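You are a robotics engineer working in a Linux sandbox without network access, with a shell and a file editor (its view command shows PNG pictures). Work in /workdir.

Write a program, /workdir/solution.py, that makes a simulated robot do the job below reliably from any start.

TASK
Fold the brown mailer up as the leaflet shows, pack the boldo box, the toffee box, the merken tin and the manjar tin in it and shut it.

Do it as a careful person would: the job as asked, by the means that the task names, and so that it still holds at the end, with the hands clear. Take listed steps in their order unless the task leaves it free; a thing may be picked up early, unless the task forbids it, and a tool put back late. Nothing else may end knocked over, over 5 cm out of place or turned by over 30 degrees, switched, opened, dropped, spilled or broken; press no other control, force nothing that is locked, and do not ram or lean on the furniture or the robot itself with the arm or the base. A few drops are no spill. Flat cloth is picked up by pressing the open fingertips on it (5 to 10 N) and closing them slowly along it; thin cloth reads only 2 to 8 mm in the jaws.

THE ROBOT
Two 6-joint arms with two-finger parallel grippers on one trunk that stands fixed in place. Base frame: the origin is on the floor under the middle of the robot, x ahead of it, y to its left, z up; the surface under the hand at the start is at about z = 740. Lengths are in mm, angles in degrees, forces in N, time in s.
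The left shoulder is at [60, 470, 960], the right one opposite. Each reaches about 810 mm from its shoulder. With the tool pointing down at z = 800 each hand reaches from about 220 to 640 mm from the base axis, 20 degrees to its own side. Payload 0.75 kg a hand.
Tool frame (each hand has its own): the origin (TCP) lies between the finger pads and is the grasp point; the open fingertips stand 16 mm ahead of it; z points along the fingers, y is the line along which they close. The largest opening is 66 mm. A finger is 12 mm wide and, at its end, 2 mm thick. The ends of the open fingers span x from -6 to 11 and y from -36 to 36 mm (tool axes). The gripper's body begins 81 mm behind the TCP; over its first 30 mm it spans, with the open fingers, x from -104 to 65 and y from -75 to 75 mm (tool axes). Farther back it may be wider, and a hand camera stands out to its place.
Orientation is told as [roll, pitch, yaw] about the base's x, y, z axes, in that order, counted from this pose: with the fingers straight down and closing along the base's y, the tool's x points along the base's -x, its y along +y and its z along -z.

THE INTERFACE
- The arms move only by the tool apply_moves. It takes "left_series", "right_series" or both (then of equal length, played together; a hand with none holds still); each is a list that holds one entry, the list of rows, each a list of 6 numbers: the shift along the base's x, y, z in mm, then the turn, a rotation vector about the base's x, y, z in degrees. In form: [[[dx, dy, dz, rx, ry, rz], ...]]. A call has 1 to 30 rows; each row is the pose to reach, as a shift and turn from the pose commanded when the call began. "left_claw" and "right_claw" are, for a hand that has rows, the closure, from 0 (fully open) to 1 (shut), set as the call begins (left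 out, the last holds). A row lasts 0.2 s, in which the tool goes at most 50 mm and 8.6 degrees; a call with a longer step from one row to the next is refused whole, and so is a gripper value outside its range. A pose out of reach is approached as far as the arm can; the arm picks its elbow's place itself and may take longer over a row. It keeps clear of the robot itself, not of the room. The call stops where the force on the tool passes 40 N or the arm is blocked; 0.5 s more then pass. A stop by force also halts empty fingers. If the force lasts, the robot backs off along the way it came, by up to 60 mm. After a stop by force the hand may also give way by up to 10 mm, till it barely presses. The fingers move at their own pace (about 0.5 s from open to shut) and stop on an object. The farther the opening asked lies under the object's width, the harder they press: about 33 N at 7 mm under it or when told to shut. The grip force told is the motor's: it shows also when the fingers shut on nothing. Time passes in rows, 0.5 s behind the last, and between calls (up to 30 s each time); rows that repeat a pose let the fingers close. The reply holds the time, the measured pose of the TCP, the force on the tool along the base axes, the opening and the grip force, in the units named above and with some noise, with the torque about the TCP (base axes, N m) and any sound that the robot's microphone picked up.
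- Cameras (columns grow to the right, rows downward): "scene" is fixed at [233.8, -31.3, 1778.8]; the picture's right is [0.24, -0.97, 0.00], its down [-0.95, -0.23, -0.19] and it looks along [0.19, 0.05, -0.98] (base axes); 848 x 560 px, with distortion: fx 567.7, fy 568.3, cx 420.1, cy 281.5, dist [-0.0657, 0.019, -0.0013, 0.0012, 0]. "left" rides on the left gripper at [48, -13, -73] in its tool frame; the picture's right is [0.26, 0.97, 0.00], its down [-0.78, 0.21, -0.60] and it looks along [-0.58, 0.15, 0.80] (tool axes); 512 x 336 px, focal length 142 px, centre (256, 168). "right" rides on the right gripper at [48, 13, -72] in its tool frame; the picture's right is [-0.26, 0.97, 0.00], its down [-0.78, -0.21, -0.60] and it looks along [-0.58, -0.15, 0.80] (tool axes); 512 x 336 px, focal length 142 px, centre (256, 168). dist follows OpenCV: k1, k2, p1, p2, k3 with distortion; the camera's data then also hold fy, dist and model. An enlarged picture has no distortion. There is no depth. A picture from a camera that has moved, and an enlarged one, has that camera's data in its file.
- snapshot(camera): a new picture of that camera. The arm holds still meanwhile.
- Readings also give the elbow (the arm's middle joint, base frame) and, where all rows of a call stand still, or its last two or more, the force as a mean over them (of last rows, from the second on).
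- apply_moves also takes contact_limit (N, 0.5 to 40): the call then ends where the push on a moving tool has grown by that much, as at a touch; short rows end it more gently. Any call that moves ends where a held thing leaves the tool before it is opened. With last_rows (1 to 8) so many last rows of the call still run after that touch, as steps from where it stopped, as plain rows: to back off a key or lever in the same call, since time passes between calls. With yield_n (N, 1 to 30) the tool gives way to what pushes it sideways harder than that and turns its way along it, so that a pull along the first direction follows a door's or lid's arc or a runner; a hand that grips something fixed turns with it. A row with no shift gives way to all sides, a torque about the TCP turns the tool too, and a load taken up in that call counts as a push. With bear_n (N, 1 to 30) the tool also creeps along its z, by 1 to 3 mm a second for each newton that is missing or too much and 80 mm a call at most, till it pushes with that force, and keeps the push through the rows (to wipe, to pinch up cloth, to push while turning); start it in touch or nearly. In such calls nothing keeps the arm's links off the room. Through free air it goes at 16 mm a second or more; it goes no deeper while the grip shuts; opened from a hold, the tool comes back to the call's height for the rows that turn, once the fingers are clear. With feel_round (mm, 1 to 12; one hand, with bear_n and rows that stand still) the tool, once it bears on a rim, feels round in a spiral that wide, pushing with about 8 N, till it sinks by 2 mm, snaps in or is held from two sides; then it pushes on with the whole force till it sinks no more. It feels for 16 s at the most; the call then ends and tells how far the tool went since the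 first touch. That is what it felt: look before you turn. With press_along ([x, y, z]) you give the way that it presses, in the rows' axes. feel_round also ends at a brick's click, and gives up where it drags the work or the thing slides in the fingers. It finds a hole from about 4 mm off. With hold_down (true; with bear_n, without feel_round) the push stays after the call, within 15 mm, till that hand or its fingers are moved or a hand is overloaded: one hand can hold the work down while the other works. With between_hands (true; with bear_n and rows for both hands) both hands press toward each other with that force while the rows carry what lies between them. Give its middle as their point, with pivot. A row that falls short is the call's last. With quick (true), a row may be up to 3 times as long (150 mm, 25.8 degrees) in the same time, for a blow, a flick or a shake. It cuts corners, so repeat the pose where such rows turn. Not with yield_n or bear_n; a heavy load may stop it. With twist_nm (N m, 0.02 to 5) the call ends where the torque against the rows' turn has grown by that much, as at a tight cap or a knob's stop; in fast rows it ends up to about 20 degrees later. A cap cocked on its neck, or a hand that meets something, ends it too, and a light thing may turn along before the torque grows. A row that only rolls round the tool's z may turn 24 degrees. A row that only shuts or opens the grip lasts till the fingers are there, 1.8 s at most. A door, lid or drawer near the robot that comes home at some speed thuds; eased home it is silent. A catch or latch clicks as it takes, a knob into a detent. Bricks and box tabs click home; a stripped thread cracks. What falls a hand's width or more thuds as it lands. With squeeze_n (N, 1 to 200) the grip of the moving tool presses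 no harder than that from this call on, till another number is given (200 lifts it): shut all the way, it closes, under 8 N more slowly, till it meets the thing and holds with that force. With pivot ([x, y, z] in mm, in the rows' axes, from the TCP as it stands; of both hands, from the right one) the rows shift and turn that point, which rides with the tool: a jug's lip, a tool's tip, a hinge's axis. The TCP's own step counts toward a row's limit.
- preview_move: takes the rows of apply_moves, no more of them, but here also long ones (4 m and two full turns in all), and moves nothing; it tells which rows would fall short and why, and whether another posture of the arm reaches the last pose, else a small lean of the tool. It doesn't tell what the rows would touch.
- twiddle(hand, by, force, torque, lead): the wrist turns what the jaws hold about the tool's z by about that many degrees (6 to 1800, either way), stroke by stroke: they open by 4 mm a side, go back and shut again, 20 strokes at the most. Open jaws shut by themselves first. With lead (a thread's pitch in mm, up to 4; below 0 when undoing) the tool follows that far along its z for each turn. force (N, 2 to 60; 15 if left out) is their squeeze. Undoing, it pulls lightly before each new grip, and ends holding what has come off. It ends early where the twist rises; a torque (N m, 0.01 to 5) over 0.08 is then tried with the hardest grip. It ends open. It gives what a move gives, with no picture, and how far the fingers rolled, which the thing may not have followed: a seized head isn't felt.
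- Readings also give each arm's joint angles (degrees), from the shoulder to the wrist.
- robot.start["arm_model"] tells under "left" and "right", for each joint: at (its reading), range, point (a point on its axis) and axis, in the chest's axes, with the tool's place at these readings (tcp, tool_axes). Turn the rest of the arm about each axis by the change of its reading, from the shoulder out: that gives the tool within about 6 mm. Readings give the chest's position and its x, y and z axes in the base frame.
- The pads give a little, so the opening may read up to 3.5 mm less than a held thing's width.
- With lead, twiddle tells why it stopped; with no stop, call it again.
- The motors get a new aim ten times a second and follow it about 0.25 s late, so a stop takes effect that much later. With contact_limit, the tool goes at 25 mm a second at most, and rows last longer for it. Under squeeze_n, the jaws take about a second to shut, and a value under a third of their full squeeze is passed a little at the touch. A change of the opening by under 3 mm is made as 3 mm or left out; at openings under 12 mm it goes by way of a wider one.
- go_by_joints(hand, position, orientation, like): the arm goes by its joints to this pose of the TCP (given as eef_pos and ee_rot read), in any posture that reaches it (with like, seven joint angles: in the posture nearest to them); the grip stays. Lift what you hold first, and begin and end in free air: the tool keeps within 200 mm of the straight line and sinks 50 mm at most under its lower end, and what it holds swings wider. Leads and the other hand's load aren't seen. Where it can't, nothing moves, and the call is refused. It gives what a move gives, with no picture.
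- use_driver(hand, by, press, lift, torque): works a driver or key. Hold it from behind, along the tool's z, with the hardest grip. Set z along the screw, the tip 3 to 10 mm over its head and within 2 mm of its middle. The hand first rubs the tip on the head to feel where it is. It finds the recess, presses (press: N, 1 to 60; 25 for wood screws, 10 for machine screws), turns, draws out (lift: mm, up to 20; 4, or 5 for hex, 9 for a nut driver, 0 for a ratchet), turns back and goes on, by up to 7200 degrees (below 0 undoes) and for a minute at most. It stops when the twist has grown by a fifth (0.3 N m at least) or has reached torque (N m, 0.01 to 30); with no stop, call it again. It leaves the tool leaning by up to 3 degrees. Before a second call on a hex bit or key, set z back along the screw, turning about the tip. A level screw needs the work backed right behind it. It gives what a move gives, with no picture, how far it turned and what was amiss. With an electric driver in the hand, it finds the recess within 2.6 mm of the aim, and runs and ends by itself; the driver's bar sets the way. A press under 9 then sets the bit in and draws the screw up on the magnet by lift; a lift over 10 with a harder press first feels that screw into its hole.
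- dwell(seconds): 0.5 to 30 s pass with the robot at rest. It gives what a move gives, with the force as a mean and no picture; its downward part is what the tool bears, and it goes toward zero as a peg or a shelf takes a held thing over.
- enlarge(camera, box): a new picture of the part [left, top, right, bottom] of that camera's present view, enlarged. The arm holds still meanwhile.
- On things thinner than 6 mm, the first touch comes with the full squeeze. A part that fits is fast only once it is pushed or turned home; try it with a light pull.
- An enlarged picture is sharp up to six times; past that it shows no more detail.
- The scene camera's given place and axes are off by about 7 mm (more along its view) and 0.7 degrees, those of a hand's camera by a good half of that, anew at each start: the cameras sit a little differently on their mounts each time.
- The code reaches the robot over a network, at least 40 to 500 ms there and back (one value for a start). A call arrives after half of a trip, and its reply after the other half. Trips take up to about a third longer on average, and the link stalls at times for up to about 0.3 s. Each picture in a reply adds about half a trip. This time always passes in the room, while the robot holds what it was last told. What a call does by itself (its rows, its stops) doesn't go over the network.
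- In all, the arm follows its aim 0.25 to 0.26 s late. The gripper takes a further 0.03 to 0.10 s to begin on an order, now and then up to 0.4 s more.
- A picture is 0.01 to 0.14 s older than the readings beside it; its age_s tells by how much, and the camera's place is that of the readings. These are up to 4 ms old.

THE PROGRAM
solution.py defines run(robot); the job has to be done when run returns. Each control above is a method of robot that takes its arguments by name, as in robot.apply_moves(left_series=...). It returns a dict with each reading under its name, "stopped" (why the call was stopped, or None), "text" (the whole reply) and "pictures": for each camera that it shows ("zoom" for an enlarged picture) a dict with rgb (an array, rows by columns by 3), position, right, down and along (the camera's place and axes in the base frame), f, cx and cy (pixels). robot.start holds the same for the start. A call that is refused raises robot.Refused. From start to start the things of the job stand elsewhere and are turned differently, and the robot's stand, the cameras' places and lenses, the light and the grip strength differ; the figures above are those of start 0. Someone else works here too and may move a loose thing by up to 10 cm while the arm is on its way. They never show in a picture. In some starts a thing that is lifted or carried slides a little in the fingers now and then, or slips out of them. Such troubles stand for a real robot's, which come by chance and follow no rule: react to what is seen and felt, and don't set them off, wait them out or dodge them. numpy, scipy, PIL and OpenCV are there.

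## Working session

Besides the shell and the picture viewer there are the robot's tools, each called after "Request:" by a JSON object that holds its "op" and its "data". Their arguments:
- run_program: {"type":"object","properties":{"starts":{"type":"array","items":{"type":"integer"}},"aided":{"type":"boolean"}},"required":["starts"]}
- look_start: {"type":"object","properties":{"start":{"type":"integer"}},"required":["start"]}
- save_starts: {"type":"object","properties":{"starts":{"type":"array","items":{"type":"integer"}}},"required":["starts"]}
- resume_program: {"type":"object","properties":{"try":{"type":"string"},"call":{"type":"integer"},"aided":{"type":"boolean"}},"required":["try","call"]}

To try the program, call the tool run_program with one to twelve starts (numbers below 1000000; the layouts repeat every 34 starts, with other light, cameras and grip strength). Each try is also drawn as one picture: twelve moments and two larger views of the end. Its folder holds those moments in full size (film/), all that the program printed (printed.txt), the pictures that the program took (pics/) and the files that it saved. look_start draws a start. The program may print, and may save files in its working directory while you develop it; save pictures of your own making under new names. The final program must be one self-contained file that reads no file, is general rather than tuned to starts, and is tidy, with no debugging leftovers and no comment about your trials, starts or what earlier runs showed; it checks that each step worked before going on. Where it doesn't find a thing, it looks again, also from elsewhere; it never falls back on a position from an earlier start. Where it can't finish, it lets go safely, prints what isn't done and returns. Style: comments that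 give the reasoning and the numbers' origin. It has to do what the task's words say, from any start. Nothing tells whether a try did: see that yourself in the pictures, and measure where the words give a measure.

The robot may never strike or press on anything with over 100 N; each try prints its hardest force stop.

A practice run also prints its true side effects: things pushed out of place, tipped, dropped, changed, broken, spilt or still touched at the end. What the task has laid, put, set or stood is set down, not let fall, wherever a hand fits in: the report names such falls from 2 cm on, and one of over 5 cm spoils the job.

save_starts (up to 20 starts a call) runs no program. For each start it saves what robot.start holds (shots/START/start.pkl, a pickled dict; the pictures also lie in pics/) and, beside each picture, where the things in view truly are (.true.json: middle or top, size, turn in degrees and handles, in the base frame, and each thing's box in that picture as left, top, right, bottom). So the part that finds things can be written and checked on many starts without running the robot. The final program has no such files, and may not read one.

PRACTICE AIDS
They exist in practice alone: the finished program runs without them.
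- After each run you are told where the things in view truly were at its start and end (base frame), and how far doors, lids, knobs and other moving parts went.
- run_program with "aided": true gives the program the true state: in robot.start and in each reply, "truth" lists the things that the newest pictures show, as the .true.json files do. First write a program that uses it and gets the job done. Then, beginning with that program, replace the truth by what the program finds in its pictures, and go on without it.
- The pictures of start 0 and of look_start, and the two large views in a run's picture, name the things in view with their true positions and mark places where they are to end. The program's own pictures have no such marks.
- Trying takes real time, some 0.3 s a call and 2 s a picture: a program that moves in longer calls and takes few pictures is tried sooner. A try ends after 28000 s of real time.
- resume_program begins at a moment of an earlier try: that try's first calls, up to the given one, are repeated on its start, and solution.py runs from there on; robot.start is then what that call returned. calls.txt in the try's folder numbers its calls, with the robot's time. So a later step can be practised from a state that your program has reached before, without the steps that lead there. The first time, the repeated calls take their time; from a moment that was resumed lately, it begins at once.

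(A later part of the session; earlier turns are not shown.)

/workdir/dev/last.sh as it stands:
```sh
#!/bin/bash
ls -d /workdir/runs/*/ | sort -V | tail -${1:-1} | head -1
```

```bash
cd /workdir; cat $(dev/last.sh)/log.txt
```

```text
[3] over l [ 12.7 -34.3  97.7] e [-2.2  0.9 -2.3] F [-8 10  3] w66 | [358. -11.] -6.0 0 
[4] above l [ 11.9 -35.3  28.4] e [-3.1 -0.  -1.6] F [-8  9  6] w0 | [358. -11.] -6.0 0 
[5] hold l [ 17.3 -32.9   3. ] e [ 2.5  1.9 -1.2] F [ 4 -3 14] w0 | [358. -11.] -6.0 0 
[6] over r [ -80.5 -125.1  101. ] e [-0.3  1.8 -1.9] F [-5 -7  2] w66 | [358. -11.] -6.0 0 
[7] above r [ -78.6 -120.1   40.9] e [ 1.6  0.9 -1.9] F [1 1 4] w66 | [358. -11.] -6.0 0 
[8] pre r [ -79.4 -121.5   14.1] e [ 0.6 -0.5  1.2] F [1 2 4] w66 | [358. -11.] -6.0 0 
[9] touch r [ -80.7 -120.9    3.6] e [-0.7  0.3  0.7] F [ 3  3 15] w66 | [358. -11.] -6.0 0 
   at (r 2.8 z 0.7 a 1)
[10] push r [ -79.9 -117.9    4.4] e [-1.8  1.8  1.5] F [ 0 -7 -5] w66 | [358. -11.] -7.0 0 
   at (r -1.7 z 1.3 a 1)
[11] lift r [ -80.5 -108.6   33.6] e [-2.3  0.1 -2.6] F [-1 -6 -6] w66 | [358. -11.] -7.0 0 Rfear=35
   at (r -1.3 z 30.9 a 37)
[12] off r [ -81.4 -127.7    7. ] e [-3.8 -0.8 -0.9] F [1 2 5] w66 | [358. -11.] -7.0 0 Rfear=15
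--- mark ear at call 12
[13] pre r [-100.6 -142.8   51. ] e [-2.6  0.  -2. ] F [2 3 4] w66 | [358. -11.] -7.0 0 Rfear=15
[14] pre r [ -97.1 -139.9   33.9] e [1.4 0.4 2.4] F [-3 -2  9] w66 | [358. -11.] -7.0 0 Rfear=15
   ![15] stops so far: 1, the hardest at 40 N / stopped in row 4 (right hand): the force on the tool passed its limit at 40 N (the readings are from after the stop); the commanded pose is now the measured one
[15] in r [ -93.7 -128.7   30.6] e [0. 0. 0.] F [1 1 2] w66 | [359. -11.] -7.0 0 Rfear=15
   ![16] stops so far: 2, the hardest at 44 N / stopped in row 3 (right hand): the force on the tool passed its limit at 44 N (the readings are from after the stop); the commanded pose is now the measured one
[16] in r [ -93.  -128.3   30.1] e [0. 0. 0.] F [-1 -2  4] w65 | [359. -11.] -7.0 0 Rfear=15
--- mark under at call 16
   ![17] stops so far: 3, the hardest at 47 N / stopped in row 3 (right hand): the force on the tool passed its limit at 47 N (the readings are from after the stop); the commanded pose is now the measured one
[17] w10 r [ -92.5 -127.8   30.2] e [0. 0. 0.] F [-1 -2  4] w65 | [359. -11.] -7.0 0 Rfear=15
--- mark w90 at call 17
```

```bash
cd /workdir; ls; ls dev src; ls runs | tail -5
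```

```text
dev
pics
runs
shots
solution.py
src
start0
tmp
dev:
_e.py
_t.py
an1.py
an2.py
an3.py
an4.py
an5.py
an6.py
cal_off.py
dog.py
e1.py
e10.py
e11.py
e2.py
e3.py
e4.py
e5.py
e6.py
e7.py
e8.py
e9.py
fix.pkl
fric.pkl
harness.py
ikpart.py
kin.py
lab.py
last.sh
mk.py
mont.py
off.py
plan.py
truevsread.pkl
vis0.py
x0.py
x1.py

src:
p1_base.py
p2_model.py
028_start23
029_start23
030_start23
031_start23
032_start23
```

```bash
cd /workdir; cat src/p1_base.py src/p2_model.py
```

```text
import cv2
import numpy as np
from scipy.ndimage import map_coordinates
from scipy.spatial.transform import Rotation

X, Y, Z = np.eye(3)
DOWN = np.diag([-1.0, 1, -1])       # tool axes with the fingers straight down, closing along y
TIP = np.array([2.5, 0, 16.0])      # midway between the fingertips, in tool axes
HANDS = ('left', 'right')
SIDE = {'left': 1, 'right': -1}


class Failed(Exception):
    """A step could not be done; the text says which."""


def vec(*a):
    return np.array(a, float)


def unit(v):
    return v / np.linalg.norm(v)


def rot(axis, deg=1.0):
    """Rotation matrix of the rotation vector axis * deg (degrees)."""
    x, y, z = np.radians(np.asarray(axis, float) * deg)
    a = (x * x + y * y + z * z) ** 0.5 + 1e-12
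    k = np.array([[0, -z, y], [z, 0, -x], [-y, x, 0]]) / a
    return np.eye(3) + np.sin(a) * k + (1 - np.cos(a)) * k @ k


def rvec(R):
    return np.degrees(Rotation.from_matrix(R).as_rotvec())


def cross(a, b):
    return a[..., [1, 2, 0]] * b[..., [2, 0, 1]] - a[..., [2, 0, 1]] * b[..., [1, 2, 0]]


def refine(misses, x, prior, spread, tolerances):
    """Gauss-Newton steps on misses (in units of their noise), with x held near its prior. Each step
    discounts the misses beyond its tolerance. Returns x and its remaining spread."""
    for tolerance in tolerances:
        r = misses(x)
        J = np.column_stack([(misses(x + 0.01 * step) - r) / 0.01 for step in np.diag(spread)])
        weight = 1 / (1 + (r / tolerance) ** 2)
        inverse = np.linalg.inv(J.T @ (weight[:, None] * J) + np.eye(len(x)))
        x = x - spread * (inverse @ (J.T @ (weight * r) + (x - prior) / spread))
    return x, spread * np.sqrt(np.diag(inverse))


def tool(azimuth, tilt, spin=0.0):
    """Tool axes with the fingers tilted from straight down toward the azimuth, then spun about
    themselves. With no spin the jaws close sideways, at +-90 in the plane of the tilt."""
    return rot(Z, azimuth) @ rot(Y, -tilt) @ DOWN @ rot(Z, spin)


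def given_pose(picture):
    """A camera's place and its axes (right, down, along) as the robot tells them."""
    axes = np.column_stack([picture['right'], picture['down'], picture['along']])
    return np.array(picture['position'], float), Rotation.from_matrix(axes).as_matrix()


# ---------------------------------------------------------------- the arms

class Arm:
    """One arm: where its tool truly is for given readings, and what to command to get there."""

    JOINTS = [0, 1, 3, 4, 5, 6]     # the third of the seven listed joints is a dummy
    # Corrections to the readings, with their expected size: joint zeros (deg), give under
    # gravity (deg per N m), the hand camera's seat (mm, deg) and the arm's foot (mm, deg).
    PRIOR = np.r_[np.zeros(6), 0, 0.25, 0.2, 0, 0, np.zeros(12)]
    SPREAD = np.r_[1, 1, 1, 3, 3, 3, 0.1, 0.2, 0.3, 0.3, 0.3, 3, 3, 3, 0.4, 0.4, 0.4, 10, 10, 10, 0.6, 0.6, 0.6]
    GIVE = vec(0.7, 0.16, 0.14, 0.85, 0.35, 2.0)     # of the joints' servos, degrees per N m

    def __init__(self, hand, start):
        model = start['arm_model'][hand]
        chest = np.array(start['chest position'], float)
        self.hand = hand
        self.zero = np.array(model['at'])[self.JOINTS]
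        self.range = np.array(model['range'])[self.JOINTS]
        self.points = np.array(model['point'])[self.JOINTS] + chest
        self.axes = np.array([unit(a) for a in np.array(model['axis'])[self.JOINTS]])
        self.tcp = np.array(model['tcp']) + chest
        self.tcp_axes = Rotation.from_matrix(np.array(model['tool_axes']).T).as_matrix()
        self.fix = self.PRIOR.copy()
        self.offset = (-8 * Z, np.eye(3))       # the robot itself allows for about so much sag
        self.read(start)
        self.restart()

    def chain(self, q):
        """Tip, tool axes, Jacobian (per degree) and gravity torques at joint angles q."""
        R, t, A, P = np.eye(3), np.zeros(3), np.zeros((6, 3)), np.zeros((6, 3))
        for i in range(6):
            A[i], P[i] = R @ self.axes[i], R @ self.points[i] + t
            r = rot(self.axes[i], q[i] - self.zero[i])
            t, R = t + R @ (self.points[i] - r @ self.points[i]), R @ r
        tcp, R = R @ self.tcp + t, R @ self.tcp_axes
        tip = tcp + R @ TIP
        # Link masses (kg) and their middles, estimated for an arm of this size.
        mass = vec(0, 0.8, 0.35, 0.4, 0.15, 0.65)
        middle = np.array([P[0], 0.3 * P[1] + 0.7 * P[2], (P[2] + P[3]) / 2, (P[3] + P[4]) / 2,
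                           P[4] + 45 * R[:, 2], tcp + R @ vec(-15, 0, -105)])
        lever = np.cumsum((mass[:, None] * middle)[::-1], 0)[::-1] - np.cumsum(mass[::-1])[::-1, None] * P
        gravity = 9.81e-3 * (A * cross(lever, -Z)).sum(1)
        return tip, R, np.vstack([np.radians(cross(A, tip - P)).T, A.T]), gravity

    def true(self, q, fix=None):
        """Like chain, for where the tool truly is when the joints read q."""
        fix = self.fix if fix is None else fix
        gravity = self.chain(q)[3]
        tip, R, J, _ = self.chain(q + fix[:6] + np.r_[0, fix[6:11]] * gravity)
        foot, turn = self.points[1], rot(fix[20:23])
        return foot + turn @ (tip - foot) + fix[17:20], turn @ R, J, gravity

    @staticmethod
    def solve(model, tip, R, q):
        """Joint angles near q at which the model reaches the pose, or None."""
        for _ in range(25):
            p, Q, J, _ = model(q)
            miss = np.r_[tip - p, rvec(R @ Q.T)]
            if np.abs(miss).max() < 0.02:
                return q
            step = np.linalg.solve(J.T @ J + 1e-5 * np.eye(6), J.T @ miss)
            q = q + step * min(1, 25 / np.abs(step).max())
        return None

    def reach(self, tip, R, q):
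        """Joint readings for a true pose, or None if it lies within 4 degrees of a joint's stop."""
        q = self.solve(self.true, tip, R, q)
        inside = q is not None and (q > self.range[:, 0] + 4).all() and (q < self.range[:, 1] - 4).all()
        return q if inside else None

    def read(self, reply):
        R = Rotation.from_euler('xyz', reply[self.hand + '_ee_rot'], degrees=True).as_matrix() @ DOWN
        self.reading = (np.array(reply[self.hand + '_eef_pos']) + R @ TIP, R)
        joints = np.array(reply[self.hand + '_joint angles'])[self.JOINTS]
        q = self.solve(self.chain, *self.reading, joints)
        self.q = joints if q is None else q
        self.tip, self.R = self.true(self.q)[:2]
        self.force = np.array(reply[self.hand + '_contact_force'])
        self.width = reply[self.hand + '_gripper_width']

    def restart(self):
        """Take the present pose as the commanded one, as the robot does after a stop."""
        self.command = self.reading
        self.aim, self.push = (self.tip, self.R), np.zeros(3)
        self.aim_q, self.strain, self.drag = self.q.copy(), np.zeros(6), np.zeros(6)

    def strain_for(self, q, push):
        """How far the soft joints must be commanded beyond q for the tip to push with that force."""
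        return self.GIVE * (np.degrees(self.chain(q)[2][:3].T) @ push / 1000)

    def command_for(self, q, strain, drag):
        """The pose to command so that the joints come to rest at q. Each joint stops short by its
        friction on the side it comes from (drag, -1 to 1) and sags under gravity. The numbers
        (degrees, and degrees per N m) were fitted to readings of free moves."""
        gravity = self.chain(q)[3]
        friction = vec(0.09, 0.28 + 0.07 * abs(gravity[1]), 0.45, 0.22, 0.2, 0.18)
        tip, R = self.chain(q + strain + friction * drag - vec(0, 0.15, 0.07, 0.4, 0.25, 0) * gravity)[:2]
        return tip + self.offset[0], self.offset[1] @ R

    def learn(self):
        """In free air, what is left between aim and pose is an offset of the command."""
        tip, R = self.chain(self.aim_q)[:2]
        self.offset = (self.offset[0] + tip - self.reading[0], R @ self.reading[1].T @ self.offset[1])
        self.aim_q = self.q.copy()

    def seat(self, picture):
        """The hand camera's nominal place and axes, from the tip and in tool axes."""
        tip, R = self.reading
        place, axes = given_pose(picture)
        return R.T @ (place - tip), R.T @ axes

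    def camera(self, q, seat, fix=None):
        """The hand camera's true place and axes."""
        fix = self.fix if fix is None else fix
        tip, R = self.true(q, fix)[:2]
        return tip + R @ (seat[0] + fix[11:14]), R @ rot(fix[14:17]) @ seat[1]

    def calibrate(self, sights):
        """Fit the corrections to (joints, seat, measured camera pose); returns the misses in mm."""
        def misses(fix):
            poses = [(self.camera(q, seat, fix), seen) for q, seat, seen in sights]
            return np.array([np.r_[p - seen[0], 3 * rvec(R @ seen[1].T)] for (p, R), seen in poses])

        # A picture places the camera to about 0.4 mm; one degree counts as 3 mm.
        self.fix = refine(lambda f: misses(f).ravel() / 0.4, self.fix, self.PRIOR, self.SPREAD, (30, 4, 2.5, 2.5))[0]
        self.tip, self.R = self.true(self.q)[:2]
        self.aim = self.true(self.aim_q)[:2]
        return np.linalg.norm(misses(self.fix), axis=1)


class Rig:
    """Moves the fingertips along paths given in true coordinates."""

    def __init__(self, robot):
        self.robot = robot
        self.arm = {h: Arm(h, robot.start) for h in HANDS}

    def take(self, reply):
        if 'left_eef_pos' in reply:
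            for arm in self.arm.values():
                arm.read(reply)
        return reply

    def plan(self, ways, speed):
        """Rows for each hand. A way point is (tip, axes) or (tip, axes, force to push with);
        None keeps the tip or the axes as they are."""
        last = {h: (a.aim, a.push, a.aim_q, a.strain, a.drag) for h, a in self.arm.items() if h in ways}
        rows = {h: [] for h in ways}
        for i in range(max(len(w) for w in ways.values())):
            legs = {}
            for h, way in ways.items():
                (p0, R0), f0 = last[h][:2]
                p1, R1, f1 = (*way[min(i, len(way) - 1)], np.zeros(3))[:3]
                legs[h] = (np.zeros(3) if p1 is None else p1 - p0, np.zeros(3) if R1 is None else rvec(R1 @ R0.T), f1 - f0)
            # A row lasts 0.2 s; 6.5 degrees leave room under the limit of 8.6 for friction's share.
            count = max(max(np.linalg.norm(leg, axis=1) / (0.2 * speed, 6.5, 5)) for leg in legs.values())
            count = max(1, int(np.ceil(count - 1e-6)))
            for h, (shift, turn, rise) in legs.items():
                for _ in range(count):
                    (p, R), push, q0, strain0, drag = last[h]
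                    pose, push = (p + shift / count, rot(turn, 1 / count) @ R), push + rise / count
                    q = self.arm[h].reach(*pose, q0)
                    if q is None:
                        raise Failed(f'the {h} hand cannot reach {np.round(pose[0])}')
                    strain = self.arm[h].strain_for(q, push)
                    last[h] = (pose, push, q, strain, np.clip(drag + (q + strain - q0 - strain0) / 0.04, -1, 1))
                    rows[h].append(last[h])
        return rows

    def move(self, ways, speed=150, claw=None, hold=0, free=False, **options):
        """Play way points of one or both hands; returns why the robot stopped, or None.
        free says that the move ends touching nothing, so its miss can be learned from."""
        rows = self.plan(ways, speed)
        steps = {h: [(row, self.arm[h].command_for(*row[2:])) for row in r + r[-1:] * hold] for h, r in rows.items()}
        steps = self.within_limits(steps)
        for first in range(0, len(next(iter(steps.values()))), 30):
            call = dict(options)
            for h, step in steps.items():
                tip, R = self.arm[h].command
                call[h + '_series'] = [[np.r_[p - Q @ TIP - tip + R @ TIP, rvec(Q @ R.T)].tolist()
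                                        for _, (p, Q) in step[first:first + 30]]]
                if claw and h in claw:
                    call[h + '_claw'] = float(claw[h])
            reply = self.take(self.robot.apply_moves(**call))
            if reply['stopped'] or 'out of reach' in reply['text']:
                for arm in self.arm.values():
                    arm.restart()
                return reply['stopped'] or 'out of reach'
            for h, step in steps.items():
                arm = self.arm[h]
                (arm.aim, arm.push, arm.aim_q, arm.strain, arm.drag), arm.command = step[first:first + 30][-1]
        for h in (ways if free is True else free or ()):
            self.arm[h].learn()
        return None

    def within_limits(self, steps):
        """Split the rows that the corrections have made longer than 50 mm or 8.6 degrees."""
        out = {h: [] for h in steps}
        last = {h: self.arm[h].command for h in steps}
        for both in zip(*steps.values()):
            legs = {h: (p - last[h][0], rvec(R @ last[h][1].T)) for h, (_, (p, R)) in zip(steps, both)}
            parts = 1 + int(max(max(np.linalg.norm(d) / 46, np.linalg.norm(w) / 8.4) for d, w in legs.values()))
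            for h, (row, command) in zip(steps, both):
                out[h] += [(row, (last[h][0] + legs[h][0] * k / parts, rot(legs[h][1], k / parts) @ last[h][1]))
                           for k in range(1, parts + 1)]
                last[h] = command
        return out

    def settle(self, hands, within=0.8):
        """Repeat the last aim in free air till the tips are that close to it."""
        for _ in range(3):
            off = [h for h in hands if np.linalg.norm(self.arm[h].tip - self.arm[h].aim[0]) > within]
            if not off:
                break
            self.move({h: [(None, None)] for h in off}, free=True)

    def picture(self, camera):
        return self.take(self.robot.snapshot(camera=camera))['pictures'][camera]

# ---------------------------------------------------------------- the mailer

# Flat blank, measured in enlarged pictures: u runs from the floor's middle toward the lid, v to the
# left, w up from the card's middle plane. A panel: its parent, a point and the direction of its
# crease (a positive turn folds it up), and its outline; the left half is given, the right mirrored.
CARD = 2.8
FRONT, LID, TUCK, TUCK_END = 56.5, 115.4, 225.0, 276.5          # creases along u
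WING, EAR, OUTER, TOP, INNER, INNER_END = 91.8, 99.8, 103.4, 162.3, 169.0, 224.5    # along v
FRONT_END = 114.0
ACROSS = {
    'floor': (None, None, None, [(FRONT, OUTER), (-FRONT, OUTER)]),
    'front': ('floor', (-FRONT, 0), Y, [(-FRONT, EAR), (-FRONT_END, EAR), (-FRONT_END, 11), (-106, 7), (-104, 0)]),
    'back': ('floor', (FRONT, 0), -Y, [(LID, EAR), (FRONT, EAR)]),
    'lid': ('back', (LID, 0), -Y, [(TUCK, WING), (LID, WING)]),
    'tuck': ('lid', (TUCK, 0), -Y, [(TUCK_END, 66), (274.9, 74), (270.3, 80.8), (263.5, 85.4), (255.5, 87), (TUCK, 87)]),
}
SIDEWAYS = {
    'front ear': ('front', (0, EAR), X, [(-59.5, EAR), (-59.5, 146.5), (-64, 151), (-97, 151), (-111, 127), (-112.5, EAR)]),
    'back ear': ('back', (0, EAR), X, [(112.5, EAR), (111, 127), (97, 151), (64, 151), (59.5, 146.5), (59.5, EAR)]),
    'outer': ('floor', (0, OUTER), X, [(57.5, OUTER), (57.5, TOP), (-57.5, TOP), (-57.5, OUTER)]),
    'top': ('outer', (0, TOP), X, [(53.5, TOP), (53.5, INNER), (-53.5, INNER), (-53.5, TOP)]),
    'inner': ('top', (0, INNER), X, [(53.2, INNER), (50, INNER_END), (-50, INNER_END), (-53.2, INNER)]),
    'wing': ('lid', (0, WING), X, [(218, WING), (200, 141), (164, 141), (141, 127), (129.5, 116.5), (122, 107), (116.5, WING)]),
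}


def all_panels():
    panels = {}
    for name, (parent, point, axis, half) in ACROSS.items():
        panels[name] = (parent, point, axis, np.array(half + [(u, -v) for u, v in half[::-1] if v]))
    for hand, s in SIDE.items():
        for name, (parent, point, axis, outline) in SIDEWAYS.items():
            parent = parent if parent in ACROSS else f'{hand} {parent}'
            panels[f'{hand} {name}'] = (parent, (0, s * point[1]), s * axis, np.array(outline[::s]) * (1, s))
    return panels


PANELS = all_panels()


class Mailer:
    """Where the mailer lies and how far each crease is folded."""

    def __init__(self, origin, yaw, folds=None):
        self.origin, self.yaw = np.array(origin, float), yaw       # the table under the floor's middle
        self.folds = {name: 0.0 for name in PANELS if name != 'floor'} | (folds or {})

    def but(self, folds):
        return Mailer(self.origin, self.yaw, self.folds | folds)

    def at(self, u, v, z=0.0):
        """A point given in the mailer's own axes, z above the table."""
        return self.origin + rot(Z, self.yaw) @ vec(u, v, z)

    def along(self, u, v, z=0.0):
        return rot(Z, self.yaw) @ vec(u, v, z)

    def own(self, point):
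        return rot(Z, -self.yaw) @ (point - self.origin)

    def frame(self, name):
        """Turn and shift that take a panel's flat (u, v, w) to the base frame."""
        parent, point, axis, _ = PANELS[name]
        if parent is None:
            return rot(Z, self.yaw), self.origin + CARD / 2 * Z
        R, t = self.frame(parent)
        turn, point = rot(axis, self.folds[name]), vec(*point, 0)
        return R @ turn, t + R @ (point - turn @ point)

    def on(self, name, u, v, w=0.0):
        R, t = self.frame(name)
        return R @ vec(u, v, w) + t
```

```bash
cd /workdir/dev; cat mk.py harness.py x0.py x1.py e10.py dog.py
```

```text
"""mk.py experiment.py [rundir mark]: builds ../solution.py"""
import sys,glob,pickle,base64,os
os.chdir('/workdir/dev')
parts=[open(f).read() for f in sorted(glob.glob('../src/p*.py'))]+[open('harness.py').read()]
fix=pickle.load(open('fix.pkl','rb'))
parts.append('FIX = '+repr({s:{h:[round(float(x),3) for x in v] for h,v in d.items()} for s,d in fix.items()})+'\n')
if len(sys.argv)>2:
    d=sys.argv[2]; d=d if os.path.isdir(d) else glob.glob(f'../runs/{d}*')[0]
    n,b=pickle.load(open(d+'/marks.pkl','rb'))[sys.argv[3]]
    parts.append(f'RESUME = ({n}, {base64.b64encode(b)!r})\n'); print('resume',os.path.basename(d),'call',n)
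else: parts.append('RESUME = None\n')
parts+=[open(sys.argv[1]).read(),open('dog.py').read()]
src='\n'.join(parts); compile(src,'solution.py','exec'); open('../solution.py','w').write(src)

# ---------------------------------------------------------------- practice harness
import pickle, base64, traceback, builtins
np.set_printoptions(precision=1, suppress=True, linewidth=220)
_log = open('log.txt', 'w')
def log(*a): builtins.print(*a, file=_log, flush=True)
TRUTH = {}; CALLS = [0]; MARKS = {}; LAST = {}
SHORT = {'left': 'L', 'right': 'R', 'front': 'f', 'back': 'b', 'outer': 'out', 'inner': 'in', 'wall': '', 'lid wing': 'wing', ' flap': '', ' ': ''}
def short(k):
    for a, b in SHORT.items(): k = k.replace(a, b)
    return k
def note_truth(r):
    for t in r.get('truth') or []: TRUTH[t['name'].replace('brown mailer ', '')] = t
def angles(tag=''):
    if 'brown mailer' not in TRUTH: return
    m = TRUTH['brown mailer']
    log('   >>', tag, m['centre'], m['yaw'] + 90, 'tilt', m['tilt'], ' '.join(f"{short(k)}={t['now']:.0f}" for k, t in sorted(TRUTH.items()) if abs(t.get('now', 0)) > 0.9))
def show(rig, tag, hs=HANDS, M=None):
    f = (lambda p: p) if M is None else M
    log(f"[{CALLS[0]}] {tag}", *[f"| {h[0]} {f(rig.arm[h].tip)} err {rig.arm[h].tip - rig.arm[h].aim[0]} F {np.round(rig.arm[h].force).astype(int)} w {rig.arm[h].width:.1f}" for h in hs])
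class Logged:
    def __init__(s, robot): s._r = robot; s.start = robot.start; s.Refused = robot.Refused; note_truth(robot.start)
    def __getattr__(s, k):
        f = getattr(s._r, k)
        def g(*a, **kw):
            r = f(*a, **kw); CALLS[0] += 1; note_truth(r); LAST['r'] = r
            extra = [l for l in r['text'].split('\n') if l and not l.startswith(('t:', 'left_', 'right_', 'chest', 'left joints', 'right joints', 'truth', 'picture'))]
            if extra and k not in ('snapshot', 'enlarge'): log(f'   ![{CALLS[0]}]', ' / '.join(extra)[:300])
            return r
        return g
def _flat(o):
    if isinstance(o, Logged) or type(o).__name__ == 'Watched': return ('@robot',)
    if globals().get(type(o).__name__) is type(o): return ('@obj', id(o), type(o).__name__, _flat(o.__dict__))
    if type(o) is dict: return {k: _flat(v) for k, v in o.items()}
    if type(o) in (list, tuple): return type(o)(_flat(v) for v in o)
    return o
def _build(o, robot, seen):
    if type(o) is tuple and o and isinstance(o[0], str) and o[0] == '@robot': return robot
    if type(o) is tuple and o and isinstance(o[0], str) and o[0] == '@obj':
        if o[1] not in seen:
            c = globals()[o[2]]; seen[o[1]] = x = c.__new__(c); x.__dict__.update(_build(o[3], robot, seen))
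        return seen[o[1]]
    if type(o) is dict: return {k: _build(v, robot, seen) for k, v in o.items()}
    if type(o) in (list, tuple): return type(o)(_build(v, robot, seen) for v in o)
    return o
def mark(name, obj):
    """state to resume from"""
    sc = {k: v for k, v in LAST.get('scene', {}).items() if k != 'rgb'}
    MARKS[name] = (CALLS[0], pickle.dumps((_flat(obj), TRUTH, sc)))
    pickle.dump(MARKS, open('marks.pkl', 'wb')); log(f'--- mark {name} at call {CALLS[0]}')
def restore(robot):
    CALLS[0] = RESUME[0]; obj, truth, sc = pickle.loads(base64.b64decode(RESUME[1]))
    TRUTH.update(truth); note_truth(robot.start); LAST['scene'] = sc
    return _build(obj, robot, {})
def zoom(rig, P, half=150):
    p = LAST.get('scene') or rig.robot.start['pictures'].get('scene') or rig.picture('scene'); LAST['scene'] = p
    d = np.array(P) - p['position']; z = d @ p['along']
    c = vec(p['cx'] + p['f'] * (d @ p['right']) / z, p['cy'] + p['f'] * (d @ p['down']) / z); w = half * p['f'] / z
    return rig.take(rig.robot.enlarge(camera='scene', box=[int(c[0] - 1.5 * w), int(c[1] - w), int(c[0] + 1.5 * w), int(c[1] + w)]))['pictures']['zoom']
def true_frame():
    m = TRUTH['brown mailer']; return vec(*m['centre'][:2], 740), rot(Z, m['yaw'] + 90)
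def M(u, v, z=0.):
    o, R = true_frame(); return o + R @ vec(u, v, z)
def Mi(p):
    o, R = true_frame(); return R.T @ (p - o)
def guarded(f):
    def run(robot):
        try: f(Logged(robot))
        except Exception: log(traceback.format_exc()[-900:]); builtins.print('EXC', traceback.format_exc()[-200:])
    return run
def truth_mailer():
    m = TRUTH['brown mailer']; f = {}
    for k, t in TRUTH.items():
        if 'now' in t:
            n = k.replace(' wall top', ' top').replace(' wall', '').replace('lid wing', 'wing').replace(' flap', ''); f[n] = t['now']
    return Mailer([*m['centre'][:2], 740], m['yaw'] + 90, f)
def lean(m, az, tilt, s):
    """tool for the hand of side s; az: direction the fingers point to, in the mailer's axes; jaws close in the plane of the tilt"""
    return tool(m.yaw + az, tilt, -90 * s)
def finger(point, R, width, outward):
    return point - R[:, 1] * np.sign(R[:, 1] @ outward) * width / 2
HAND = {1: 'left', -1: 'right'}
def mover(rig):
    def go(tag, ways, speed=100, **k):
        r = rig.move(ways, speed, **k); m = truth_mailer()
        log(f'[{CALLS[0]}]', tag, *[f"{h[0]} {m.own(rig.arm[h].tip)} e {rig.arm[h].tip - rig.arm[h].aim[0]} F {np.round(rig.arm[h].force).astype(int)} w{rig.arm[h].width:.0f}" for h in ways],
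            '|', m.origin[:2], m.yaw, TRUTH['brown mailer']['tilt'], ' '.join(f'{short(k)}={v:.0f}' for k, v in m.folds.items() if abs(v) > 1.5))
        return r
    return go
def low(R, width=0):
    return 8 * abs(R[2, 0]) + (width / 2 + 2) * abs(R[2, 1])
def hold(go, m, H, u, v, R, force=15):
    go('above', {H: [(m.at(u, v, 30), R)]}, 200, claw={H: 1}, free=True)
    go('hold', {H: [(m.at(u, v, CARD + low(R)), None), (None, None, -force * Z)]}, 60)
class Flap:
    def __init__(s, hinge, out, L, R): s.hinge, s.out, s.L, s.R = hinge, out, L, R
    def pad(s, h, z, push=np.zeros(3)):
        return (finger(s.hinge + h * s.out + (z + 8 * abs(s.R[2, 0])) * Z, s.R, 66, s.out), s.R, push)
    def arc(s, th, f=8, d=0):
        c, n = np.cos(np.radians(th)), np.sin(np.radians(th))
        return s.pad(s.L * c + 1.4 * n, 1.4 + s.L * n - 1.4 * c - d, -f * (c * s.out + n * Z))
    def where(s, arm):
        p = arm.tip + arm.R[:, 1] * np.sign(arm.R[:, 1] @ s.out) * 33 - s.hinge; h, z = p @ s.out, p[2] - 8 * abs(s.R[2, 0]); return f'(r {np.hypot(h, z - 1.4) - s.L:.1f} z {z:.1f} a {np.degrees(np.arctan2(z, h)):.0f})'
def padlift(rig, go, flaps, top=42, F=8):
    def each(f): return {h: f(k) for h, k in flaps.items()}
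    def where(): log('   at', *[k.where(rig.arm[h]) for h, k in flaps.items()])
    go('above', each(lambda k: [k.pad(k.L + 3, 40)]), 200, claw=each(lambda k: 0), free=list(flaps))
    go('pre', each(lambda k: [k.pad(k.L + 3, 10)]), free=list(flaps))
    go('touch', each(lambda k: [k.pad(k.L + 3, 0), k.pad(k.L + 3, 0, -5 * Z)]), 40); where()
    go('push', each(lambda k: [k.pad(k.L, 0, -6 * Z - 5 * k.out), k.pad(k.L, 0, -6 * Z - F * k.out)]), 40); where()
    if STEP:
        for t in (0, 4, 8, 14, 20, 30, 40, top + 8): go(f'lift{t}', each(lambda k: [k.arc(t, F)]), 40); where()
    else: go('lift', each(lambda k: [k.arc(t, F) for t in np.arange(0, top + 11, 4)]), 40, hold=3); where()
    go('off', each(lambda k: [k.arc(top, F), k.arc(top - 8, 5), k.arc(top - 16, 2), k.pad(k.L + 7, k.L * 0.35), k.pad(k.L + 7, 5)]), 40)
STEP = False
def begin(robot):
    rig = Rig(robot); c = TRUTH['brown mailer']['centre']; n = {313: 20, 358: 23, 333: 14}[int(c[0])]
    for h in HANDS:
        a = rig.arm[h]; a.fix = np.array(FIX[n][h]); a.read(robot.start); a.restart()
    rig.move({h: [(vec(330, 250 * s, 900), DOWN)] for h, s in SIDE.items()}, 200, free=True)
    rig.picture('scene')
    return rig
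LIMIT = 700
@guarded
def run(robot):
    rig = restore(robot); go = mover(rig); m = truth_mailer()
    s = -1; W, H = HAND[s], HAND[-s]; arm = rig.arm[W]; out = m.along(0, s)
    R = lean(m, 90 * s, 45, -s)
    go('over', {H: [(m.at(15, 35 * s, 100), R)]}, 200)
    hold(go, m, H, 15, 35 * s, R, 16)
    k = Flap(m.at(-80, EAR * s), out, 51.2, lean(m, -90 * s, 5, s))
    go('over', {W: [k.pad(60, 100)]}, 200)
    padlift(rig, go, {W: k}, top=32, F=9)
    mark('ear', rig)
    m = truth_mailer(); R = lean(m, -90 * s, 58, s)
    def pad(th, v, r=42, d=3.5):
        c, n = np.cos(np.radians(th)), np.sin(np.radians(th)); d = d * c - (8 + 1.4) * n
        return (finger(m.at(-FRONT - r * c - 9.4 * n * n, s * v, max(3.5, 1.4 + r * n - 1.4 * c)), R, 66, out), R)
    go('pre', {W: [(finger(m.at(-98, 160 * s, 25), R, 66, out), R)]}, free=[W])
    go('pre', {W: [pad(0, 158)]}, 50, free=[W])
    go('in', {W: [pad(0, 125)]}, 50); go('in', {W: [pad(0, 108)]}, 50)
    mark('under', rig)
    for th, v in ((10, 104), (20, 100), (30, 96), (45, 92), (60, 90), (75, 90), (90, 90)):
        if go(f'w{th}', {W: [pad(th, v)]}, 50, hold=2): break
        log('      H', rig.arm[H].force, rig.arm[H].tip - rig.arm[H].aim[0])
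    mark('w90', rig)

import threading as _th, os as _os, sys as _sys, time as _time, faulthandler as _fh
_inner_run = run
def run(robot):
    """practice only: end the process if it computes for 120 s without a call, or runs past the limit"""
    beat = [_time.time()]; t0 = _time.time()
    class Watched:
        def __getattr__(s, k):
            f = getattr(robot, k)
            if k in ('start', 'Refused'): return f
            def g(*a, **kw):
                beat[0] = None
                try: return f(*a, **kw)
                finally: beat[0] = _time.time()
            return g
    def dog():
        while True:
            _time.sleep(2); b = beat[0]
            if (b and _time.time() - b > 120) or _time.time() - t0 > globals().get('LIMIT', 900):
                _fh.dump_traceback(file=open('dog.txt', 'w')); _os._exit(3)
    _th.Thread(target=dog, daemon=True).start()
    _inner_run(Watched())
```

View /workdir/tmp/leaf.png

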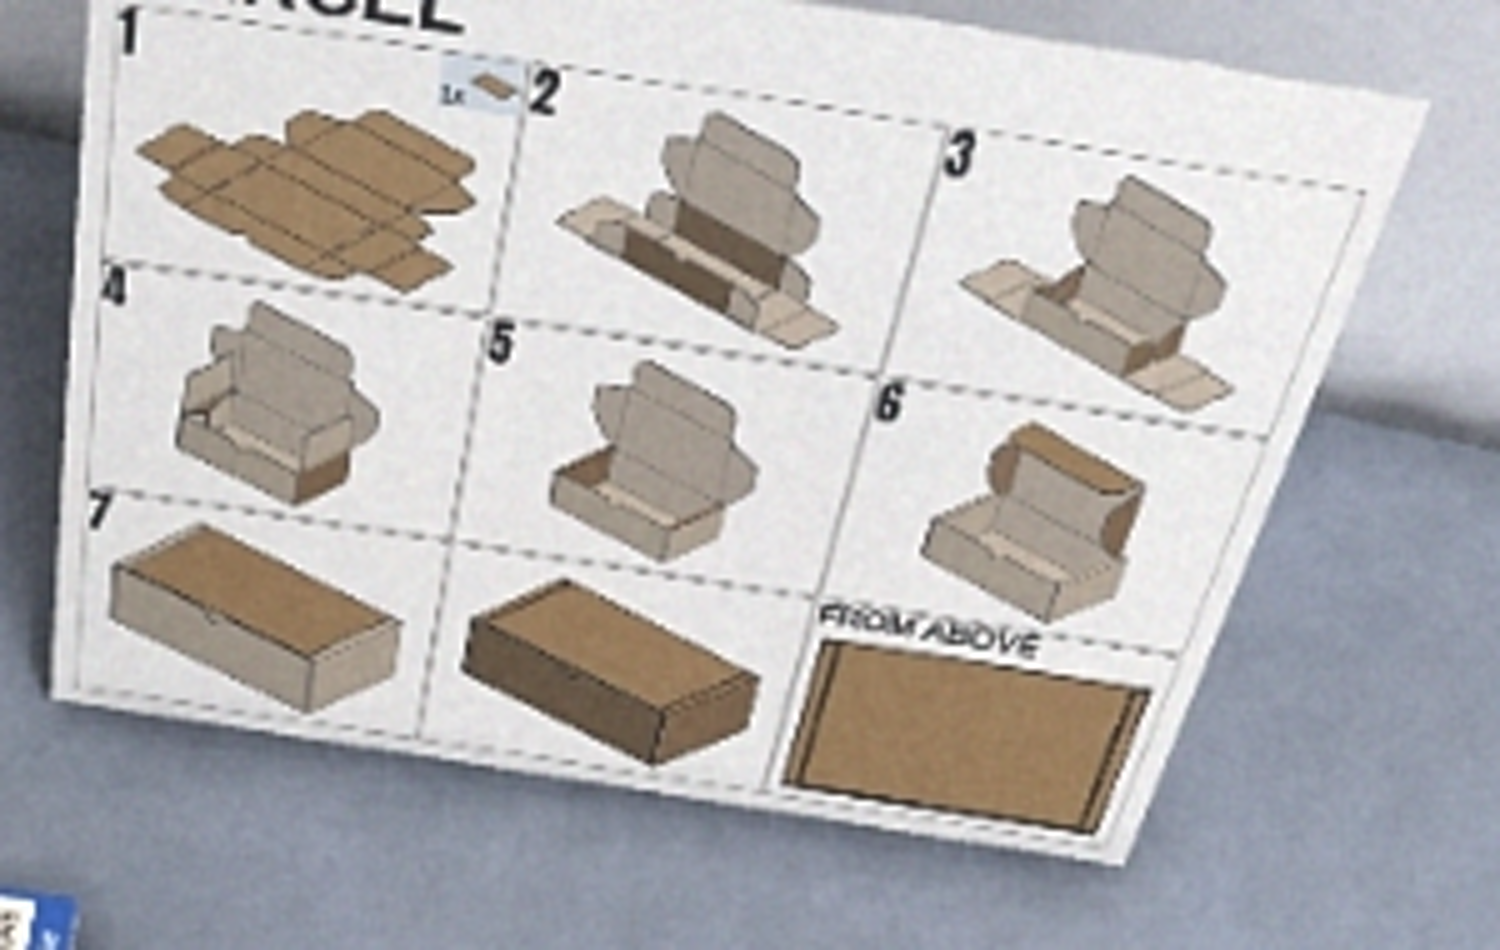

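```bash
cd /workdir; ls runs/032_start23 runs/032_start23/film; cat runs/032_start23/log.txt | cut -c1-220; cat dev/e8.py; cat dev/off.py
```

```text
runs/032_start23:
calls.txt
film
film.png
log.txt
marks.pkl
pics
printed.txt
solution.py

runs/032_start23/film:
00_0s.png
01_2s.png
02_2s.png
03_8s.png
04_14s.png
05_14s.png
06_19s.png
07_19s.png
08_24s.png
09_30s.png
10_30s.png
11_30s.png
[3] over l [ 12.7 -34.3  97.7] e [-2.2  0.9 -2.3] F [-8 10  3] w66 | [358. -11.] -6.0 0 
[4] above l [ 11.9 -35.3  28.4] e [-3.1 -0.  -1.6] F [-8  9  6] w0 | [358. -11.] -6.0 0 
[5] hold l [ 17.3 -32.9   3. ] e [ 2.5  1.9 -1.2] F [ 4 -3 14] w0 | [358. -11.] -6.0 0 
[6] over r [ -80.5 -125.1  101. ] e [-0.3  1.8 -1.9] F [-5 -7  2] w66 | [358. -11.] -6.0 0 
[7] above r [ -78.6 -120.1   40.9] e [ 1.6  0.9 -1.9] F [1 1 4] w66 | [358. -11.] -6.0 0 
[8] pre r [ -79.4 -121.5   14.1] e [ 0.6 -0.5  1.2] F [1 2 4] w66 | [358. -11.] -6.0 0 
[9] touch r [ -80.7 -120.9    3.6] e [-0.7  0.3  0.7] F [ 3  3 15] w66 | [358. -11.] -6.0 0 
   at (r 2.8 z 0.7 a 1)
[10] push r [ -79.9 -117.9    4.4] e [-1.8  1.8  1.5] F [ 0 -7 -5] w66 | [358. -11.] -7.0 0 
   at (r -1.7 z 1.3 a 1)
[11] lift r [ -80.5 -108.6   33.6] e [-2.3  0.1 -2.6] F [-1 -6 -6] w66 | [358. -11.] -7.0 0 Rfear=35
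   at (r -1.3 z 30.9 a 37)
[12] off r [ -81.4 -127.7    7. ] e [-3.8 -0.8 -0.9] F [1 2 5] w66 | [358. -11.] -7.0 0 Rfear=15
--- mark ear at call 12
[13] pre r [-100.6 -142.8   51. ] e [-2.6  0.  -2. ] F [2 3 4] w66 | [358. -11.] -7.0 0 Rfear=15
[14] pre r [ -97.1 -139.9   33.9] e [1.4 0.4 2.4] F [-3 -2  9] w66 | [358. -11.] -7.0 0 Rfear=15
   ![15] stops so far: 1, the hardest at 40 N / stopped in row 4 (right hand): the force on the tool passed its limit at 40 N (the readings are from after the stop); the commanded pose is now the measured one
[15] in r [ -93.7 -128.7   30.6] e [0. 0. 0.] F [1 1 2] w66 | [359. -11.] -7.0 0 Rfear=15
   ![16] stops so far: 2, the hardest at 44 N / stopped in row 3 (right hand): the force on the tool passed its limit at 44 N (the readings are from after the stop); the commanded pose is now the measured one
[16] in r [ -93.  -128.3   30.1] e [0. 0. 0.] F [-1 -2  4] w65 | [359. -11.] -7.0 0 Rfear=15
--- mark under at call 16
   ![17] stops so far: 3, the hardest at 47 N / stopped in row 3 (right hand): the force on the tool passed its limit at 47 N (the readings are from after the stop); the commanded pose is now the measured one
[17] w10 r [ -92.5 -127.8   30.2] e [0. 0. 0.] F [-1 -2  4] w65 | [359. -11.] -7.0 0 Rfear=15
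--- mark w90 at call 17
LIMIT = 700
@guarded
def run(robot):
    rig = restore(robot); go = mover(rig); m = truth_mailer()
    s = -1; W, H = HAND[s], HAND[-s]; out = m.along(0, s)
    go('up', {H: [(rig.arm[H].aim[0] + 90 * Z, None)], W: [(rig.arm[W].aim[0] + 20 * Z + 15 * out, None)]}, 150, claw={W: 1 - 40 / 66})
    m = truth_mailer()
    R = tool(m.yaw + 90 * s, 48)
    go('over', {H: [(m.at(-15, -35 * s, 100), R)]}, 200)
    hold(go, m, H, -15, -35 * s, R, 18)
    def pad(h, z, tilt):
        R = rot(m.along(-s, 0), tilt) @ tool(m.yaw, 0); return (finger(m.at(178, s * (WING + h), z), R, 40, out), R)
    go('pre', {W: [pad(58, 14, 52)]}, 100, free=[W])
    go('pre', {W: [pad(56, 4, 52)]}, 50, free=[W])
    go('in', {W: [pad(25, 4, 52)]}, 50)
    def grip(phi, l=16):
        R = rot(m.along(-s, 0), 90 - phi) @ tool(m.yaw, 0); return (m.but({f'{W} wing': phi}).on(f'{W} wing', 178, s * (WING + l)), R)
    go('in2', {W: [grip(62)]}, 50)
    go('shut', {W: [(None, None)]}, 40, claw={W: 1}, hold=5)
    go('erect', {W: [grip(75), grip(88)]}, 40)
    mark('pinch', rig)
    m = truth_mailer(); arm = rig.arm[W]
    m0 = m.but({f'{W} wing': 90, 'back': 0, 'lid': 0}); R0, t0 = m0.frame('lid'); p, Q = R0.T @ (arm.tip - t0), R0.T @ arm.R
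    def carry(th):
        lam = th * 50 / 140; R1, t1 = m0.but({'back': th, 'lid': lam - th}).frame('lid')
        c, n = np.cos(np.radians(th)), np.sin(np.radians(th))
        pull = np.interp(th, [0, 20, 70, 100, 140], [0, 2, 2, -4, -3]); shear = th / 140 * 5
        return (R1 @ p + t1, R1 @ Q, m.along(c, 0, n) * pull + m.along(-n, 0, c) * shear)
    for a, b in ((0, 30), (30, 60), (60, 90), (90, 110), (110, 125), (125, 140)):
        if go(f'wall{b}', {W: [carry(t) for t in np.linspace(a, b, 5)[1:]]}, 60): break
    zoom(rig, m.at(0, 0, 50), 200)
    mark('over', rig)
import pickle, glob, numpy as np
exec(''.join(open(f).read() for f in sorted(glob.glob('/workdir/src/p*.py'))))
exec(open('/workdir/dev/x0.py').read())
np.set_printoptions(precision=1, suppress=True, linewidth=200)
def start(n): return pickle.load(open(f'/workdir/shots/{n}/start.pkl','rb'))
def track(arm, poses, q=None, n=12):
    """joints along straight legs; returns list of q or None"""
    q = arm.q if q is None else q; out=[]
    p0,R0 = arm.true(q)[:2]
    for p1,R1 in poses:
        w = rvec(R1@R0.T)
        for k in range(1,n+1):
            q2 = arm.solve(arm.true, p0+(p1-p0)*k/n, rot(w,k/n)@R0, q)
            if q2 is None: out.append(None); return out
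            q=q2
        out.append(q); p0,R0=p1,R1
    return out
```

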